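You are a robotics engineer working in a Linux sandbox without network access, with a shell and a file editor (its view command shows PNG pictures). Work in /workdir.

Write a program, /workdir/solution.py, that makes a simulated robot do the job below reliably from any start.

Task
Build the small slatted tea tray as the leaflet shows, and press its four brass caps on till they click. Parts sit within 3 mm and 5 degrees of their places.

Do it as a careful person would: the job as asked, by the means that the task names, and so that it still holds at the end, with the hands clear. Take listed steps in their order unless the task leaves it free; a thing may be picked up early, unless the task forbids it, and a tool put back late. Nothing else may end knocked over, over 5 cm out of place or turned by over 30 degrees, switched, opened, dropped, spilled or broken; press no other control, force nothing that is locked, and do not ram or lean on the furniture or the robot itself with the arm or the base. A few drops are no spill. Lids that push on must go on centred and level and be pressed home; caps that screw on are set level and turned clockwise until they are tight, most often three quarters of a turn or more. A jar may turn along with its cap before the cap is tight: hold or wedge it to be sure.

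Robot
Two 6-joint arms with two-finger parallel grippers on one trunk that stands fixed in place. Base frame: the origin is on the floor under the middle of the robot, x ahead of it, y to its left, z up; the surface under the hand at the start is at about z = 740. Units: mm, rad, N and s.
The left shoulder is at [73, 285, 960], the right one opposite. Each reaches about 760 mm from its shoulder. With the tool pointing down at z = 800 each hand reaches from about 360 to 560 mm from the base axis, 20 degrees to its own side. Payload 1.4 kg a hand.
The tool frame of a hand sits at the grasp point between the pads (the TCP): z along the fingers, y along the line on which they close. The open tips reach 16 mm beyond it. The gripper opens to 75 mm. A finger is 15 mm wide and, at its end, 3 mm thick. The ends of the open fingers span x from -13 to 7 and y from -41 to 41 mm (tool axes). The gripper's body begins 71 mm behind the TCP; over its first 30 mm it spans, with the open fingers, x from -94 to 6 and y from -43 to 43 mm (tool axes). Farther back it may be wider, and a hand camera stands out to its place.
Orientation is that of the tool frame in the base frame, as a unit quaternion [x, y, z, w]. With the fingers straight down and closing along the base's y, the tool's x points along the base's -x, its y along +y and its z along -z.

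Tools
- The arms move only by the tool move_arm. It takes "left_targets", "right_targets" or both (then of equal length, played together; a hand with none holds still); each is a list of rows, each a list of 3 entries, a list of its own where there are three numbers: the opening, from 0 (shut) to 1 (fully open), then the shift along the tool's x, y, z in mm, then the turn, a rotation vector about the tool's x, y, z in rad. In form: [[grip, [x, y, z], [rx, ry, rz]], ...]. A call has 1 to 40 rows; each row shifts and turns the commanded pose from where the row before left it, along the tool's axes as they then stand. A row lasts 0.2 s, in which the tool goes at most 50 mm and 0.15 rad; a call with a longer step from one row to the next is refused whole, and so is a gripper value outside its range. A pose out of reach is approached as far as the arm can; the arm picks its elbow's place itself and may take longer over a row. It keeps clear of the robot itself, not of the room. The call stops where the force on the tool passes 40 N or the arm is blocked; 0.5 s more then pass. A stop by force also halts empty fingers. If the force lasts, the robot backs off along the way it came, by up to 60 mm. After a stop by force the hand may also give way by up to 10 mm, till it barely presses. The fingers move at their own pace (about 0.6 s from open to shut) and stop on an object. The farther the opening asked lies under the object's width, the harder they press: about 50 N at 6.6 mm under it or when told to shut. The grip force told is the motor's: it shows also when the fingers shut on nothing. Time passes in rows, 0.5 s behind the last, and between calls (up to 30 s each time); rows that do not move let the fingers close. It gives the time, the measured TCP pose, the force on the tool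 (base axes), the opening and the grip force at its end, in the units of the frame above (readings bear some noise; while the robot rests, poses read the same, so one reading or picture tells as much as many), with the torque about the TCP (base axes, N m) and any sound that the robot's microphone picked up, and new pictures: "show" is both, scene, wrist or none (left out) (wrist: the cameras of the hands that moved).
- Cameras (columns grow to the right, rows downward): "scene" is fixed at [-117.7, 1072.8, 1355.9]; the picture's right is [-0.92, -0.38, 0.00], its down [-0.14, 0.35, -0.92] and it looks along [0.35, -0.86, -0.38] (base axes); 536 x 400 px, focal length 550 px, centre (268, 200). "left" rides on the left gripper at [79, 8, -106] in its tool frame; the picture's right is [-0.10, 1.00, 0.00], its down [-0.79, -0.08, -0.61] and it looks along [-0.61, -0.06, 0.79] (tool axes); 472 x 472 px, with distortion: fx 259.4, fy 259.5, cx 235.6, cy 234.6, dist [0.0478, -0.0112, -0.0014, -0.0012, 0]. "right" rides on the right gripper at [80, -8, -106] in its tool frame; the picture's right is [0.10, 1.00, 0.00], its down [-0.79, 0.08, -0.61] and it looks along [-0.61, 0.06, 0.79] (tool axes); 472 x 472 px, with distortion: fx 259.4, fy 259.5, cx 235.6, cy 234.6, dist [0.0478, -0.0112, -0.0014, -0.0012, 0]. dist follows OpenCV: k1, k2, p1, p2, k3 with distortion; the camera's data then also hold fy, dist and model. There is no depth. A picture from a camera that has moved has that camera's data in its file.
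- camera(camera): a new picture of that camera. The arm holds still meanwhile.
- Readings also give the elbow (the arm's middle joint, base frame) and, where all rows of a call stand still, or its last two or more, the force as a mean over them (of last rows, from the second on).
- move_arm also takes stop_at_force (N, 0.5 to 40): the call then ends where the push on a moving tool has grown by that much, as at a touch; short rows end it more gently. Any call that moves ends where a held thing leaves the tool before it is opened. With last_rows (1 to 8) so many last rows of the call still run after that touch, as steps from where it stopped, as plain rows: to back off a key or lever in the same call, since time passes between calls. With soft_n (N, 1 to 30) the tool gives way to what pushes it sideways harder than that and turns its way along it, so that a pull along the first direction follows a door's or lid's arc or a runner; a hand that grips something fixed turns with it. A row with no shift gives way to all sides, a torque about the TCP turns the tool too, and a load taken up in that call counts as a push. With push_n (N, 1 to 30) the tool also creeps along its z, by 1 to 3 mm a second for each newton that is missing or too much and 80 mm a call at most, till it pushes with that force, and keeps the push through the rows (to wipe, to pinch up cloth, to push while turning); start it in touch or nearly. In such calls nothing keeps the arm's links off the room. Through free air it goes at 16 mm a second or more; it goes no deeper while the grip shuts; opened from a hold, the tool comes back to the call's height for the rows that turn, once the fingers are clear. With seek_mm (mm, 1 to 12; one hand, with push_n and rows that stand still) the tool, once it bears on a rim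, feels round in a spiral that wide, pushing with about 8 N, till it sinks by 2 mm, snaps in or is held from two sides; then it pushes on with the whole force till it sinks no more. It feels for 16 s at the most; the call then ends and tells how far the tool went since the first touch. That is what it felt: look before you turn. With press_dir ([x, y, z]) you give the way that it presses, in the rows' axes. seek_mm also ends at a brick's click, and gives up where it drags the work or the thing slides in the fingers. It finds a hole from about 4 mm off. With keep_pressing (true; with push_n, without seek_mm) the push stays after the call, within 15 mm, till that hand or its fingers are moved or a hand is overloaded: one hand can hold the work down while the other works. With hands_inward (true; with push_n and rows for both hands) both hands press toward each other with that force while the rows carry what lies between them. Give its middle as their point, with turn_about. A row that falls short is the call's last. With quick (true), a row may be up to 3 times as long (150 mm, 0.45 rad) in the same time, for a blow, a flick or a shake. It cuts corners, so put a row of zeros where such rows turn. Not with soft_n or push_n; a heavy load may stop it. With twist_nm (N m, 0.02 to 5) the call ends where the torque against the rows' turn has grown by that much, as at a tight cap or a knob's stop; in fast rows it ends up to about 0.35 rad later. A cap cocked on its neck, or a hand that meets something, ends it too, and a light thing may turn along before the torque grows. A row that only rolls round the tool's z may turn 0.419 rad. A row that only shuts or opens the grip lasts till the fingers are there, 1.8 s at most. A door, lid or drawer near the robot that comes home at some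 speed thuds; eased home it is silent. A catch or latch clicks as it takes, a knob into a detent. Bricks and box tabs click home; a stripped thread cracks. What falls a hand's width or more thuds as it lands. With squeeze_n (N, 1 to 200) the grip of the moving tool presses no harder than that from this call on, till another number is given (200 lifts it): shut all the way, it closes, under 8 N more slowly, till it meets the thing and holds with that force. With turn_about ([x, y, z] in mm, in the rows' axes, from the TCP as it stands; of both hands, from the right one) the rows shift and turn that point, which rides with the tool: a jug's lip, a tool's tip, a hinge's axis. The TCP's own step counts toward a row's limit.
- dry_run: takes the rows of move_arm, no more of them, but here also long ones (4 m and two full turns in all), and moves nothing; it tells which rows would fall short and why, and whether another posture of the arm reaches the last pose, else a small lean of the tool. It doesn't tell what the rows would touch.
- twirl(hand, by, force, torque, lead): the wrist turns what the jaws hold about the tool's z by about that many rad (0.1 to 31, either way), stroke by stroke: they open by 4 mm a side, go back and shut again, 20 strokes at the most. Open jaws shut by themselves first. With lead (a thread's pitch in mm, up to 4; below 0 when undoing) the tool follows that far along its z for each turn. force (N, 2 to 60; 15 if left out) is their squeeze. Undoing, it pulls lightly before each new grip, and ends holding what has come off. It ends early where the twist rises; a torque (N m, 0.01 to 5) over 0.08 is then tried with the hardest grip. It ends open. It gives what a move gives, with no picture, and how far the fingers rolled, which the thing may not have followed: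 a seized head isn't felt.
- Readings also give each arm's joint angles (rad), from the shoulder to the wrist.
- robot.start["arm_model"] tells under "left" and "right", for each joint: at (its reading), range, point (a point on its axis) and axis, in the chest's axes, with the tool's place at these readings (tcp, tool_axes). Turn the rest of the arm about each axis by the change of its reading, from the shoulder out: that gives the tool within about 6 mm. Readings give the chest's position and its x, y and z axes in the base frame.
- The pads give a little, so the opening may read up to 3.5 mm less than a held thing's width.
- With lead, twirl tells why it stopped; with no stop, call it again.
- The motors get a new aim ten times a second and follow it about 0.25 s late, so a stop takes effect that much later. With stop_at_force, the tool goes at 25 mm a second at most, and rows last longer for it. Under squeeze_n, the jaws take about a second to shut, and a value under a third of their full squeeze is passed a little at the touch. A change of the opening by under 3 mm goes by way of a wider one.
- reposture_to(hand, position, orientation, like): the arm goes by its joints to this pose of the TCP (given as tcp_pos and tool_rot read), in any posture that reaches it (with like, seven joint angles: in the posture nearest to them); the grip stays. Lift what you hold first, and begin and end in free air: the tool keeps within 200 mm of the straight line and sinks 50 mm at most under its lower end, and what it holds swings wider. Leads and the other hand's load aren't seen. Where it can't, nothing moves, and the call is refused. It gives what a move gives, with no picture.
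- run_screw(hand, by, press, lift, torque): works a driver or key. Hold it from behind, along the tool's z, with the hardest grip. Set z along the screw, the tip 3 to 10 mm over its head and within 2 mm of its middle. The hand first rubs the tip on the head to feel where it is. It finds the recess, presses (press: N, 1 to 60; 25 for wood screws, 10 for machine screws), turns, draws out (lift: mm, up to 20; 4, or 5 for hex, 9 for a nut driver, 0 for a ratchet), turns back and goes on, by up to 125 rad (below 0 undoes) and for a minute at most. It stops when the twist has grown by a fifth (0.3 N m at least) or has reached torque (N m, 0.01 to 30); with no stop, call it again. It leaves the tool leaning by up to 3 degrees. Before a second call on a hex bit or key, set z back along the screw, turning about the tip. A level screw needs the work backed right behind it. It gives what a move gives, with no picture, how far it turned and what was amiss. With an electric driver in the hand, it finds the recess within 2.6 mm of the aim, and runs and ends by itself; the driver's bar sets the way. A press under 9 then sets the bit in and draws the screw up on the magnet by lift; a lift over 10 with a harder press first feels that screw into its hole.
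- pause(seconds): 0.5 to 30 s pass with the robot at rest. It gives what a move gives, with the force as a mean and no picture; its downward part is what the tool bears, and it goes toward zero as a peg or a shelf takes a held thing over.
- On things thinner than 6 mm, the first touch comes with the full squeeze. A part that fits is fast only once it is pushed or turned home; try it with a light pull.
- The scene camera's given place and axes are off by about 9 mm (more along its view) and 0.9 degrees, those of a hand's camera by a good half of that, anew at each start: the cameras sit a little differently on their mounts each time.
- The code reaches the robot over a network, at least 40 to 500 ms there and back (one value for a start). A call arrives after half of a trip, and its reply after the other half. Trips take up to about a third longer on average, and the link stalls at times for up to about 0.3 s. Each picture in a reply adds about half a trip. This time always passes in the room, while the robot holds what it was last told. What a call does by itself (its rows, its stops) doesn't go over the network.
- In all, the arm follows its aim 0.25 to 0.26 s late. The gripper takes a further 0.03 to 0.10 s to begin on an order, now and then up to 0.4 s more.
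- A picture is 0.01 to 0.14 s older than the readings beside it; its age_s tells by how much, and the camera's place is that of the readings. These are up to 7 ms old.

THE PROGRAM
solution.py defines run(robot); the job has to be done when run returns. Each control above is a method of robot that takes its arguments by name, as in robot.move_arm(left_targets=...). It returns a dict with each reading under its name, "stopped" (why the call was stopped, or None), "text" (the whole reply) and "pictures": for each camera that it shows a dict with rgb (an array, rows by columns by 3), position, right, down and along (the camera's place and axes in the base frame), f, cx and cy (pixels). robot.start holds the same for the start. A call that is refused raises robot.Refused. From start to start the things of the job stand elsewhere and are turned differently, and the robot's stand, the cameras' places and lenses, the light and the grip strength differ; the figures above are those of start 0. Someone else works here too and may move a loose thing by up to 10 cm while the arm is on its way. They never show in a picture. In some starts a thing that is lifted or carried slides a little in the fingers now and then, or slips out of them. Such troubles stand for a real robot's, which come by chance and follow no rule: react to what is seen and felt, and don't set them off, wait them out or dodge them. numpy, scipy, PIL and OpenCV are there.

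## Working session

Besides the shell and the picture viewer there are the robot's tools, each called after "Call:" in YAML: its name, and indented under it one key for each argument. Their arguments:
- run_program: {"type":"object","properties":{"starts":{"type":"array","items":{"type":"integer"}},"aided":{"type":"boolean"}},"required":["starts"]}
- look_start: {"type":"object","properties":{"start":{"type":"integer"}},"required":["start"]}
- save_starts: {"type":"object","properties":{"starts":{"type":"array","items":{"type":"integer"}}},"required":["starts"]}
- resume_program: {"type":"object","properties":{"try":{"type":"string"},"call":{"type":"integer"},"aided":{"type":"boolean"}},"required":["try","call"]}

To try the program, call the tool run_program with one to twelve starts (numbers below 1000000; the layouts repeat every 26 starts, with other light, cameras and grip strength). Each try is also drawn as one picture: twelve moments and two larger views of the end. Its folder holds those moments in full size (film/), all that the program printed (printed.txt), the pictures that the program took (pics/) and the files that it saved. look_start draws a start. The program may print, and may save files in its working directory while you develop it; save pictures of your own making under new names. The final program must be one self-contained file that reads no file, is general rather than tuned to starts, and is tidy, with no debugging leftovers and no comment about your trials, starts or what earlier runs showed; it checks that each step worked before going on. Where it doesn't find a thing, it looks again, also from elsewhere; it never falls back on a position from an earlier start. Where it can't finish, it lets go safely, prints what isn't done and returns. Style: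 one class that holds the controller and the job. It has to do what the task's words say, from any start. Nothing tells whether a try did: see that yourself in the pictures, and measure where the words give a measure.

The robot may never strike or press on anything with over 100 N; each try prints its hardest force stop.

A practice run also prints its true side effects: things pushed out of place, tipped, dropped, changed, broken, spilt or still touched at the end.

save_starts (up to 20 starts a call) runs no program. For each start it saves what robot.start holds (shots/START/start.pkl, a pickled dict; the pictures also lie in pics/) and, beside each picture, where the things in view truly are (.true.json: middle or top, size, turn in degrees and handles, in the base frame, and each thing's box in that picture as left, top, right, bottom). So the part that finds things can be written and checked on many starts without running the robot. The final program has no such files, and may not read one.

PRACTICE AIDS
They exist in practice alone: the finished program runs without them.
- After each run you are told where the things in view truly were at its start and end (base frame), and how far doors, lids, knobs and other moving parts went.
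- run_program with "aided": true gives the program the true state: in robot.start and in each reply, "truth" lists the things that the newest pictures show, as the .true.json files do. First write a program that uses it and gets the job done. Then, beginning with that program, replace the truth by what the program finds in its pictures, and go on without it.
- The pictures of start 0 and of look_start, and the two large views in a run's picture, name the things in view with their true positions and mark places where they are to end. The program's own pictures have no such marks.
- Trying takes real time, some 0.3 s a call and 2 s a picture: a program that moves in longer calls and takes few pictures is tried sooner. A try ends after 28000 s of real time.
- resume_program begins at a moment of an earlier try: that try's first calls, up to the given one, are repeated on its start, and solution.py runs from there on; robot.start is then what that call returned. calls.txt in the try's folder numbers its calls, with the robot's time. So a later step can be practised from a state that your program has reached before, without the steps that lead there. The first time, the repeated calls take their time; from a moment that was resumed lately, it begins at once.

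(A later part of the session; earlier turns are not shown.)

```bash
cd /workdir; cat mock.py; cat allmock.sh; cat off.py; cat opts.py; cat lg.sh
```

```text
exec(open('off.py').read());exec(open('world.py').read())
from scipy.spatial.transform import Rotation as Rot
import traceback
FRICTION=FRICTION*0;STIFFNESS=STIFFNESS*1e3
LENS=Record(fx=259.4,fy=259.5,cx=235.6,cy=234.6,dist=np.array([0.0478,-0.0112,-0.0014,-0.0012,0]))
def mount(n):
    s=1-2*n;r=unit(np.array([-.1*s,1,0]));a=unit(np.array([-.61,-.06*s,.79]));r=unit(r-a*(r@a));return pose((79.5,8*s,-106),np.array([r,np.cross(a,r),a]).T)
def surface(g,p): return TABLE+8*cells(g,g.boards,p)
class Fake:
    class Refused(Exception): pass
    def __init__(s,i):
        w=trueworld(i);s.g=w.ground;s.t=0;s.ev=[];s.calls=0
        s.frame=make_thing('frame',w.frame.place);s.parts=[]
        for p in w.parts:
            k=p.kind
            if k=='cap' and p.tilt>45: k='upturned cap' if p.tilt>135 else 'fallen cap'
            s.parts.append(make_thing(k,p.place))
        s.seats=make_seats()
        s.T={'left':pose((274,-13,973),DOWN),'right':pose((280,-277,971),DOWN)};s.w={'left':75.,'right':75.};s.held={'left':None,'right':None};s.heard=''
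        s.start=s.reply();s.start['chest position']=[0,0,959.9];s.worst=(99,'');s.H=None
    def reply(s):
        r=dict(text=s.heard,stopped=None,time_s=s.t,pictures={});s.heard=''
        for n,h in enumerate(s.T):
            r[h+'_tcp_pos']=s.T[h][:3,3].copy();r[h+'_tool_rot']=Rot.from_matrix(s.T[h][:3,:3]).as_quat();r[h+'_gripper_width']=s.w[h]
            c=s.T[h]@mount(n);r['pictures'][h]=dict(position=c[:3,3],right=c[:3,0],down=c[:3,1],along=c[:3,2])
        return r
    def all(s): return [s.frame]+s.parts
    def move_arm(s,show=None,**k):
        (key,rows),=k.items();h=key.split('_')[0];s.calls+=1;s.t+=.7+.2*len(rows);root=np.array([60,300 if h=='left' else -300,959.9])
        for g,d,r in rows:
            s.T[h]=T=s.T[h]@pose(d,rotation(r));o=g*75
            if joint_room(solve(root,T))<-.012: s.ev.append('LIMIT')
            if s.held[h] is None:
                if o<1 and s.w[h]>1:
                    pad=apply(T,PAD)
                    for t in s.all():
                        q=apply(inverse(t.place),pad);L=np.array(SIZES[t.kind])
                        if (abs(q[:2])<L[:2]/2+3).all() and -2<q[2]<L[2]+6:
                            hold=inverse(T)@t.place;ax=abs(hold[1,:2]).argmax()
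                            s.w[h]={'frame':(14,12),'pan':(50,12),'fallen bearer':(6,18)}.get(t.kind,(16,L[1]))[ax]-1.5
                            s.held[h]=t;t.hold=hold if t is s.frame else squared(hold,t.kind);s.H=None;break
                if s.held[h] is None: s.w[h]=o
            elif o>s.w[h]:
                t=s.held[h];s.held[h]=None;s.w[h]=o;s.H=None;s.settle(t)
            t=s.held[h]
            if t is not None:
                t.place=T@t.hold
                if t.kind=='cap' and s.seat_of(t) and not getattr(t,'snapped',0): s.heard='heard: snap';t.snapped=1
            if s.H is None: s.H=relief(s.g,[x for x in s.all() if x is not t])
            tips,rest=hand_points(s.w[h]);c=clearance(s.H,s.H.fine,T,rest)
            if c<s.worst[0]: s.worst=(round(float(c)),s.what)
            if t is not None and t is not s.frame and 'cap' not in t.kind:
                c=clearance(s.H,s.H.fine,t.place,outline_of(t.kind))
                if c<-5 and np.linalg.norm((t.place-s.frame.place)[:2,3])>125 and 'SCRAPE'+s.what not in s.ev: s.ev.append('SCRAPE'+s.what)
        return s.reply()
    def seat_of(s,t):
        for seat in s.seats:
            if seat.kind==t.kind and np.linalg.norm((s.frame.place@seat.place-t.place)[:3,3])<3.5: return seat
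    def settle(s,t):
        seat=s.seat_of(t)
        if seat:
            seat.filled=True;s.parts=[p for p in s.parts if p is not t];s.frame.shape=tray_shape(s.seats);return
        if t is not s.frame:
            if t.kind in TURNED and t.place[2,2]<.7: t.kind,q=TURNED[t.kind];t.shape=SHAPES[t.kind];t.place=t.place@q
            if t.place[2,2]<.9: s.ev.append('TILT')
        t.place=levelled(t.place);z=surface(s.g,t.place[:3,3])
        if abs(z-t.place[2,3])>5: s.ev.append(f'DROP{t.place[2,3]-z:.0f}')
        t.place[2,3]=z
        if t is s.frame and (covered(s.g,t.place,228,152)&s.g.boards).sum()>20: s.ev.append('ONBOARD')
class Mock(TrayBuilder):
    def view(s,hand):
        v=Record(hand=hand,lens=LENS,joints=hand.joints,width=hand.width,camera=camera_pose(hand,hand.joints));v.free=gripper_mask(LENS,(472,472),mount_pose(hand),v.width,3);return v
    def calibrate(s):
        for h in s.hands: h.trim*=0
        for h in s.hands: s.park(h)
        s.frame=make_thing('frame',s.robot.frame.place)
    def look_round(s):
        for h in sorted(s.hands,key=lambda h:h.parked): s.survey(h)
        s.frame.place=s.robot.frame.place
    def take_stock(s,v):
        s.ground=s.robot.g;s.ground.blocked=~s.ground.table;s.parts=[make_thing(plain_kind(p.kind),p.place) for p in s.robot.parts];s.update_heights()
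    def identify(s,part):
        n=len(list(s.close_views(apply(part.place,Z*7),93,4)))
        t=min(s.robot.parts,key=lambda t:np.linalg.norm((t.place-part.place)[:3,3]));part.kind,part.shape,part.place,part.sure=t.kind,t.shape,t.place,True
        if n<4: s.robot.ev.append('NOVIEW')
    def observe(s,view,thing,doubt,others,needed,margin=0):
        R=s.robot;mid=lambda t:apply(t.place,Z*SIZES[t.kind][2]/2)
        C=[t for t in R.all()+[make_thing(x.kind,R.frame.place@x.place) for x in R.seats if x.filled] if plain_kind(t.kind)==plain_kind(thing.kind)]
        t=min(C,key=lambda t:np.linalg.norm(mid(t)-mid(thing)));good=np.linalg.norm(mid(t)-mid(thing))<12
        e=visible_edges(view,thing.shape,inverse(view.camera)@thing.place,[(inverse(thing.place)@o.place,o.shape.boxes) for o in others]);n=e.weight@e.outline
        if n<(0 if 'cap' in thing.kind else 30 if thing is s.frame else 15): R.ev.append(f'BLIND:{thing.kind}{n:.0f}@{view.hand.tool[2,3]-TABLE:.0f}')
        if good and t.kind==thing.kind and len(GRIPS[t.kind].turns)<3: thing.place=min(t.place@GRIPS[t.kind].turns,key=lambda p:abs(p-thing.place)[:3,:3].sum())
        return Record(good=good,merit=float(good),seen=n)
    def shows(s,view,seat): return any(x.filled and np.allclose(x.place,seat.place) for x in s.robot.seats)
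    def pick(s,plan):
        A=plan.tool[:3,:3];side=abs(np.degrees(np.arcsin(A[2,1])));s.robot.what=plan.part.kind[0]+plan.hand.name[0].upper()+(f'{plan.costs.min():.0f}' if plan.costs.min()>5 else '')+('' if plan.direct else '>')+('T' if plan.part.kind in TURNED else '')+(f's{side:.0f}' if side>20 else '')
        s.robot.ev.append(s.robot.what);return super().pick(plan)
    def drag(s,plan):
        s.robot.what='drag';s.robot.ev.append(f'DRAG{plan.hand.name[0].upper()}{plan.goal[:2,3].astype(int).tolist()}{np.degrees(heading(inverse(s.frame.place)@plan.goal)):.0f}'.replace(' ',''));super().drag(plan)
if __name__=='__main__':
  for i in map(int,sys.argv[1:]) if len(sys.argv)>1 else range(26):
    t0=time.time();R=Fake(i);R.what='';j=Mock(R);out=[];print=lambda *a:out.append(' '.join(map(str,a)))
    try: j.build()
    except Exception: out.append(traceback.format_exc()[-500:])
    del print;print(i,f'{R.t:.0f}s {R.calls}c {time.time()-t0:.0f}cpu',R.worst,*R.ev,'|',*[o for o in out if 'built' not in o][:3],flush=True)
cd /workdir; export OMP_NUM_THREADS=1 OPENBLAS_NUM_THREADS=1
python3 mock.py $(seq 0 2 25) > m_a.txt 2>&1 & python3 mock.py $(seq 1 2 25) > m_b.txt 2>&1; wait; cat m_a.txt m_b.txt | sort -n | cut -c1-420
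# offline helpers: exec this, then job,V=reload('011_start2')
import glob,pickle,time,sys
for f in sorted(glob.glob('src/[a-e]_*.py')): exec(open(f).read())
from mont import mont
from lay import layout
np.set_printoptions(precision=2,suppress=True,linewidth=190)
def blank(hands):
    j=TrayBuilder.__new__(TrayBuilder);j.random=np.random.default_rng(0);j.hands=hands;j.seats=make_seats();j.parts=[];j.misses=[];j.troubles=0;j.lane=None;j.heights=None
    for h in hands: h.held=None
    return j
def reload(run,last=9999):
    d=pickle.load(open(f'runs/{run}/views.pkl','rb'));j=blank(d['hands']);V={}
    for r in d["views"][:last]:
        v=Record(hand=j.hands[r.hand],lens=r.lens,rgb=cv2.imdecode(r.png,1),layers={},joints=r.joints,width=r.width,n=r.n,truth=r.truth,call=r.call);j.orient(v);V[r.n]=v
    j.fits=d['fits'];j.d=d
    return j,V
def truepose(t): return flat_pose(*t['centre'],np.radians(t['yaw']))@pose((0,0,-t['size'][2]/2))
def trueframe(s): return make_thing("frame",truepose([t for t in layout(s%26) if 'frame' in t['name']][0]))
def landpic(g):
    im=np.stack([g.boards*120+g.table*60,g.layers['green']*120+g.layers['tan']*255,np.minimum(g.rise,200)+g.layers['red']*200+g.other*50],-1)
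    return np.ascontiguousarray(np.clip(im,0,255).astype(np.uint8).transpose(1,0,2)[::-1,::-1])
def overlay(v,items,S=2,gain=1):
    im=cv2.resize((255*np.clip(balanced(v.rgb)[...,::-1]/255,0,1)**(1/gain)).astype(np.uint8),None,fx=S,fy=S,interpolation=cv2.INTER_CUBIC)
    for it in items:
        e=visible_edges(v,*it)
        for u,o in zip(e.pixels,e.outline): cv2.circle(im,tuple(((u+.5)*S*16-8).astype(int)),12,(0,255,0) if o else (255,255,0),-1,cv2.LINE_AA,4)
    return im
def rectify(v,T,o,ex,ey,w,h,s=6,grid=5,gain=1):
    gx,gy=np.meshgrid((np.arange(int(w*s))+.5)/s,(np.arange(int(h*s))+.5)/s)
    P=np.array(o,float)+gx[...,None]*np.array(ex)+gy[...,None]*np.array(ey)
    u=project(v.lens,apply(T,P)).astype(np.float32)
    im=cv2.remap(balanced(v.rgb)[...,::-1].copy(),u[...,0],u[...,1],cv2.INTER_CUBIC)
    im=(255*np.clip(im/255.,0,1)**(1/gain)).astype(np.uint8)
    if grid:
        for x in np.arange(0,w,grid):
            for y in np.arange(0,h,grid): cv2.circle(im,(int(x*s),int(y*s)),1,(0,255,0),-1)
    return im
OPTS=dict(setbacks=5)
#!/bin/bash
# lg.sh run_start [from to] : compact log
f=runs/$1/log.txt
grep -v " loose \| held \| frame frame\| shows [a-z]* mer\|closed\|picked True\|inserted True\|MARK\|shows .* True" $f | cut -c1-${W:-150} | sed -n "${2:-1},${3:-400}p"
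```

```bash
cd /workdir; cat src/b_shapes.py | sed -n 60,178p; cat src/a_geom.py | sed -n 1,163p | grep -n "^def \|^[A-Z]"
```

```text
def lathe(profile, count=16):
    """The rings of a solid turned about z; its profile (radius, height) runs counter-clockwise round the material."""
    profile = np.asarray(profile, float)
    normals = unit(np.diff(profile, axis=0)[:, ::-1] * (1, -1))
    pieces = []
    for (radius, z), before, after in zip(profile[1:], normals, normals[1:]):
        corners, (out, up) = circle(0, 0, z, radius, count), unit(before + after)
        pieces += [edge(a, b, unit((a + b) * (1, 1, 0)) * out + Z * up, np.arccos(before @ after) / 2, 0.1)
                   for a, b in zip(corners, np.roll(corners, -1, 0))]
    return np.vstack(pieces)


def box(x, y, z):
    return np.sort(np.array([x, y, z], float), 1).T


def box_corners(bounds):
    return np.array(np.meshgrid(*bounds.T)).reshape(3, -1).T


def make_shape(colour, pieces, boxes, axis=0 * Z, vivid=0.9, bar=False):
    """A shape may be round about an axis, or a plain bar along x; vivid is how much colour shows along its outline."""
    return Record(colour=colour, pieces=np.vstack(pieces), boxes=np.reshape(boxes, (-1, 2, 3)), axis=axis, vivid=vivid, bar=bar)


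def moved(shape, motion):
    """A shape after a motion that turns by right angles only."""
    pieces, matrix = shape.pieces.copy(), motion[:3, :3]
    pieces[:, :9] = np.c_[apply(motion, pieces[:, :3]), pieces[:, 3:6] @ matrix.T, pieces[:, 6:9] @ matrix.T]
    return make_shape(shape.colour, [pieces], np.sort(apply(motion, shape.boxes), 1), matrix @ shape.axis, shape.vivid)


SIGNS = [(1, 1), (-1, 1), (-1, -1), (1, -1)]
RIM_HEIGHT, PIN_HEIGHT, PIN_X, PIN_Y, POCKET_X, SLAT_PITCH = 46.0, 66.0, 107.0, 52.0, 60.0, 21.0


def frame_shape():
    side = [(100, 64), (65.5, 64), (65.5, 70), (54.5, 70), (54.5, 64), (-54.5, 64), (-54.5, 70), (-65.5, 70),
            (-65.5, 64), (-100, 64)]
    opening = np.c_[np.r_[side, -np.array(side)], np.full(20, RIM_HEIGHT)]
    pieces = [face(outline, normal, bevel=0.35, spacing=7.0) for outline, normal in (
        (rectangle(114, 76, RIM_HEIGHT), Z), (rectangle(114, 76, 24)[::-1], -Z), (rectangle(112, 73.8, 5.5)[::-1], -Z))]
    pieces.append(face(opening[::-1], Z, bevel=0.35))
    boxes = [box((-111.5, 111.5), (-73.5, 73.5), (6.5, 24))]
    for sign in (1, -1):
        boxes += [box((100 * sign, 114 * sign), (-76, 76), (24, RIM_HEIGHT)),
                  box((-114, 114), (70 * sign, 76 * sign), (24, RIM_HEIGHT))]
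        boxes += [box(span, (64 * sign, 70 * sign), (24, RIM_HEIGHT)) for span in ((-100, -66), (-54, 54), (66, 100))]
    for a, b in SIGNS:
        pieces += [edge((114 * a, 76 * b, 24), (114 * a, 76 * b, RIM_HEIGHT), (a, b, 0), bevel=2.5, spacing=7.0),
                   shank(PIN_X * a, PIN_Y * b, RIM_HEIGHT + 2, PIN_HEIGHT - 1.2, 2.9),
                   face(circle(PIN_X * a, PIN_Y * b, PIN_HEIGHT, 2.9, 6), Z, bevel=1.3)]
        boxes.append(box((PIN_X * a - 2.3, PIN_X * a + 2.3), (PIN_Y * b - 2.3, PIN_Y * b + 2.3), (24, PIN_HEIGHT - 1)))
    return make_shape('red', pieces, boxes, vivid=0.75)


def finger_shape(width):
    front = [(5.94, 2.68, 13.57), (6.17, 7.46, -14.1), (6.1, 23.0, -51.4)]
    back = [(5.01, 0.19, 14.3), (-8.42, -0.19, 11.41), (-60.0, 2.65, -47.8)]
    pieces = []
    for sign in (1, -1):
        outer, inner = [(np.array(line) + Y * width / 2) * (1, sign, 1) for line in (front, back)]
        pieces += [edge(a, b, Y * sign, ROUND, 0.0, 3.0) for a, b in zip(outer, outer[1:])]
        pieces.append(edge(inner[0], outer[0], Z + X, ROUND, 0.0, 1.2))
        if width > 30:
            pieces += [edge(a, b, -Y * sign, ROUND, 0.0, 4.0) for a, b in zip(inner, inner[1:])]
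    return make_shape('black', pieces, [])


def pan_shape():
    rim = rounded_rectangle(98.5, 62.5, 14.5, 8)
    boxes = [box((-25, 25), (-6, 6), (0, 23)), box((-96, 96), (-60, 60), (0.5, 6))]
    for sign in (1, -1):
        boxes += [box((-93, 93), (59 * sign, 62 * sign), (0.5, 14)), box((95 * sign, 98 * sign), (-57, 57), (0.5, 14))]
    return make_shape('black', [face(rim, Z, spacing=8.0), face(rim[::-1] - 14.5 * Z, -Z, spacing=8.0),
                                prism(rectangle(24.8, 5.8, 23), -Z * 18, spacing=3.0)], boxes)


def bearer_shape():
    profile, boxes = [(-69.5, 0), (69.5, 0)], [box((-69.5, 69.5), (-5, 5), (0, 9))]
    notches = (2.5 - np.arange(6)) * SLAT_PITCH
    for high, low in zip(np.r_[69.5, notches - 7.5], np.r_[notches + 7.5, -69.5]):
        profile += [(high, 9), (high, 16.5), (high - 1.5, 18), (low + 1.5, 18), (low, 16.5), (low, 9)]
        boxes.append(box((low + 0.3, high - 0.3), (-5, 5), (0, 17.3)))
    corners = np.insert(np.array(profile[:2] + profile[3:-1]), 1, -5, axis=1)
    return make_shape('tan', [prism(corners, Y * 10, bevel=0.2, spacing=2.0)], boxes)


def rail_shape():
    holes = [face(circle(x, 0, 12, 3.45, 10)[::-1], Z, bevel=0.2) for x in (PIN_Y, -PIN_Y)]
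    return make_shape('red', [prism(rectangle(76, 12, 12), -Z * 12, bevel=0.75, spacing=4.0)] + holes,
                      [box((-76, 76), (-12, 12), (0, 12))], bar=True)


def slat_shape():
    return make_shape('red', [prism(rectangle(99, 7, 14), -Z * 14, bevel=0.8, spacing=4.0)],
                      [box((-99, 99), (-7, 7), (0, 14))], bar=True)


def cap_shape():
    profile = [(3.75, 5), (3.75, 0), (6.9, 0), (8, 1.1), (8, 10.2), (6.2, 12.6), (3.5, 13.55), (0, 14)]
    return make_shape('brass', [lathe(profile), shank(0, 0, 1.1, 10.2, 8.0)], [box((-5.5, 5.5), (-5.5, 5.5), (0.5, 12.5))],
                      Z, 0.55)


SHAPES = {'frame': frame_shape(), 'pan': pan_shape(), 'bearer': bearer_shape(), 'slat': slat_shape(),
          'rail': rail_shape(), 'cap': cap_shape()}
SIZES = {'frame': (228, 152, 46), 'pan': (197, 125, 23), 'bearer': (139, 10, 18), 'slat': (198, 14, 14),
         'rail': (152, 24, 12), 'cap': (16, 16, 14),
         'fallen bearer': (139, 18, 10), 'fallen cap': (14, 16, 16), 'upturned cap': (16, 16, 14)}
BOARD = (330, 230, 8)

# A part that lies the wrong way counts as a kind of its own. A quarter turn makes it the next kind, which is given
# here with its pose in the axes of the former.
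TURNED = {'fallen bearer': ('bearer', pose((0, -9, 5), rotation(-X * ROUND))),
          'fallen cap': ('cap', pose((-7, 0, 8), rotation(Y * ROUND))),
          'upturned cap': ('fallen cap', pose((-8, 0, 7), rotation(Y * ROUND)))}
for lie, (righted, quarter_turn) in TURNED.items():
    SHAPES[lie] = moved(SHAPES[righted], quarter_turn)
9:X, Y, Z = np.eye(3)
10:DOWN = np.diag([-1.0, 1.0, -1.0])
13:def rotation(vector):
17:def skew(vector):
22:def spin(axis, angles):
28:def quaternion_matrix(quaternion):
33:def rotation_vector(matrix):
41:def pose(position=(0, 0, 0), matrix=None):
49:def flat_pose(x, y, z, yaw=0.0):
53:def inverse(motion):
57:def from_step(step):
61:def to_step(motion):
65:def apply(motion, points):
69:def riding(motions, points):
74:def raised(motion, height):
78:def heading(motion):
82:def between(start, end, count):
89:def unit(vectors):
93:def tool_attitude(yaw, lean=0.0, side=0.0):
101:SHOULDER_OUT, UPPER_ARM, WRIST_LINK = 20.0, 264.0, 73.9
102:FOREARM, FOREARM_BEND = np.hypot(245.0, 60.0), np.arctan2(245.0, 60.0) - np.pi / 2
103:WRIST_TO_TCP = np.array([44.0, 0.0, 166.3])
104:JOINT_LOW = np.array([-1.9, -1.5, 0.45, -1.53, -1.53, -2.06])
105:JOINT_HIGH = np.array([1.9, 2.06, 2.5, 1.53, 1.53, 2.06])
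108:def forward(root, joints):
120:def solve(root, tools):
141:def joint_room(joints):
146:def reachable(joints):
152:def paced(corners, stride=40.0):
```

```bash
cd /workdir; cat ed.py; sed -n 60,100p src/a_geom.py; sed -n 140,163p src/a_geom.py; cat t11.py
```

```text
def sub(f,a,b,n=1):
    s=open(f).read();assert s.count(a)>=1,(f,a);assert n==0 or s.count(a)==n,(f,a,s.count(a));open(f,'w').write(s.replace(a,b))
A='src/a_geom.py';C='src/c_vision.py';E='src/e_job.py';B='src/b_shapes.py';G='src/d_grips.py'
def between(f,a,b,new):
    s=open(f).read();i=s.index(a);k=s.index(b,i);open(f,'w').write(s[:i]+new+s[k:])

def to_step(motion):
    return np.r_[motion[:3, 3], rotation_vector(motion[:3, :3])]


def apply(motion, points):
    return np.asarray(points) @ motion[:3, :3].T + motion[:3, 3]


def riding(motions, points):
    """Where some points are under each of a stack of motions."""
    return np.swapaxes(motions[..., :3, :3] @ points.T + motions[..., :3, 3:], -1, -2)


def raised(motion, height):
    return pose(Z * height) @ motion


def heading(motion):
    return np.arctan2(motion[1, 0], motion[0, 0])


def between(start, end, count):
    """Evenly spaced poses from one level pose to another."""
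    turn = heading(inverse(start) @ end)
    return np.array([flat_pose(*(start[:3, 3] + share * (end[:3, 3] - start[:3, 3])), heading(start) + share * turn)
                     for share in np.linspace(0, 1, count)])


def unit(vectors):
    return vectors / np.maximum(np.linalg.norm(vectors, axis=-1, keepdims=True), 1e-9)


def tool_attitude(yaw, lean=0.0, side=0.0):
    """Fingers down with the camera behind them as seen along yaw; then leant forward and sideways."""
    return rotation(Z * yaw) @ DOWN @ rotation(X * side) @ rotation(-Y * lean)


# ---------------------------------------------------------------- the arm

# Joints, counted alike on both arms: turret, shoulder, elbow, pitch, swing, roll.

def joint_room(joints):
    """How far the joint nearest to a limit still is from it."""
    return np.minimum(joints - JOINT_LOW, JOINT_HIGH - joints).min(-1)


def reachable(joints):
    """The nearest joint angles within the limits; an arm that would have to be longer points the same way."""
    short = max(JOINT_LOW[2] + 0.04 - joints[2], 0)
    return np.clip(joints + short * np.array([0, -0.49, 1, -0.51, 0, 0]), JOINT_LOW + 0.04, JOINT_HIGH - 0.04)


def paced(corners, stride=40.0):
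    """Rows of joint angles along a path through corners: eased in and out, no faster than the arm follows calmly."""
    corners = np.array(corners)
    tools = [forward(np.zeros(3), joints) for joints in corners]
    steps = np.array([to_step(inverse(a) @ b) for a, b in zip(tools, tools[1:])])
    effort = np.max([np.abs(np.diff(corners, axis=0))[:, :4].max(1) / 0.1, np.linalg.norm(steps[:, :3], axis=1) / stride,
                     np.linalg.norm(steps[:, 3:], axis=1) / 0.125], 0)
    marks = np.r_[0, np.cumsum(effort + 1e-6)]
    count = int(marks[-1] + 2.5)
    speeds = np.minimum(np.minimum(np.arange(count) + 1, count - np.arange(count)) / 2.5, 1)
    reached = np.cumsum(speeds) / speeds.sum() * marks[-1]
    return list(np.stack([np.interp(reached, marks, angles) for angles in corners.T], 1))
exec(open('off.py').read())
import ds
def old(s):
    hands,val=pickle.load(open('cal009.pkl','rb'))[s];j=blank(hands);V=[]
    for r in ds.load(s)[1]:
        if r['tag'] in('survey','cal'):
            h=hands[r['h']=='right'];p=r['pictures'][r['h']]
            v=Record(hand=h,lens=Record(fx=p['f'],fy=p['fy'],cx=p['cx'],cy=p['cy'],dist=np.array(p['dist'],float)),rgb=p['rgb'],layers={},joints=r['q'],width=r[r['h']+'_gripper_width']);j.orient(v);V.append(v)
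    j.frame=make_thing("frame",flat_pose(val[-3],val[-2],val[-4],val[-1]));return j,V
def report(j,s):
    L=[t for t in layout(s%26) if t['name'].split()[-1] in SIZES and 'frame' not in t['name']];bad=[];sc={}
    for p in j.parts:
        c=apply(p.place,Z*SIZES[p.kind][2]/2);m=[t for t in L if plain_kind(p.kind) in t['name'] and np.linalg.norm(c-t['centre'])<14]
        if m: L.remove(m[0]);sc[p.kind]=min(sc.get(p.kind,9),round(float(p.score),2))
        else: bad.append((p.kind,c.round().tolist(),round(float(p.score),2)))
    print(s,'missed',[(t['name'],t['centre']) for t in L],'extra',bad,sc)
if __name__=='__main__':
  ims=[]
  for s in sys.argv[1:]:
    if '_' in s:
        j,V=reload(s);s=int(s.split('start')[1]);j.frame=trueframe(s);V=[v for n,v in V.items() if n<=38 and v.width<5]
    else: s=int(s);j,V=old(s)
    j.take_stock(V);ims.append(landpic(j.ground));report(j,s)
  mont(ims,5,.5)
```

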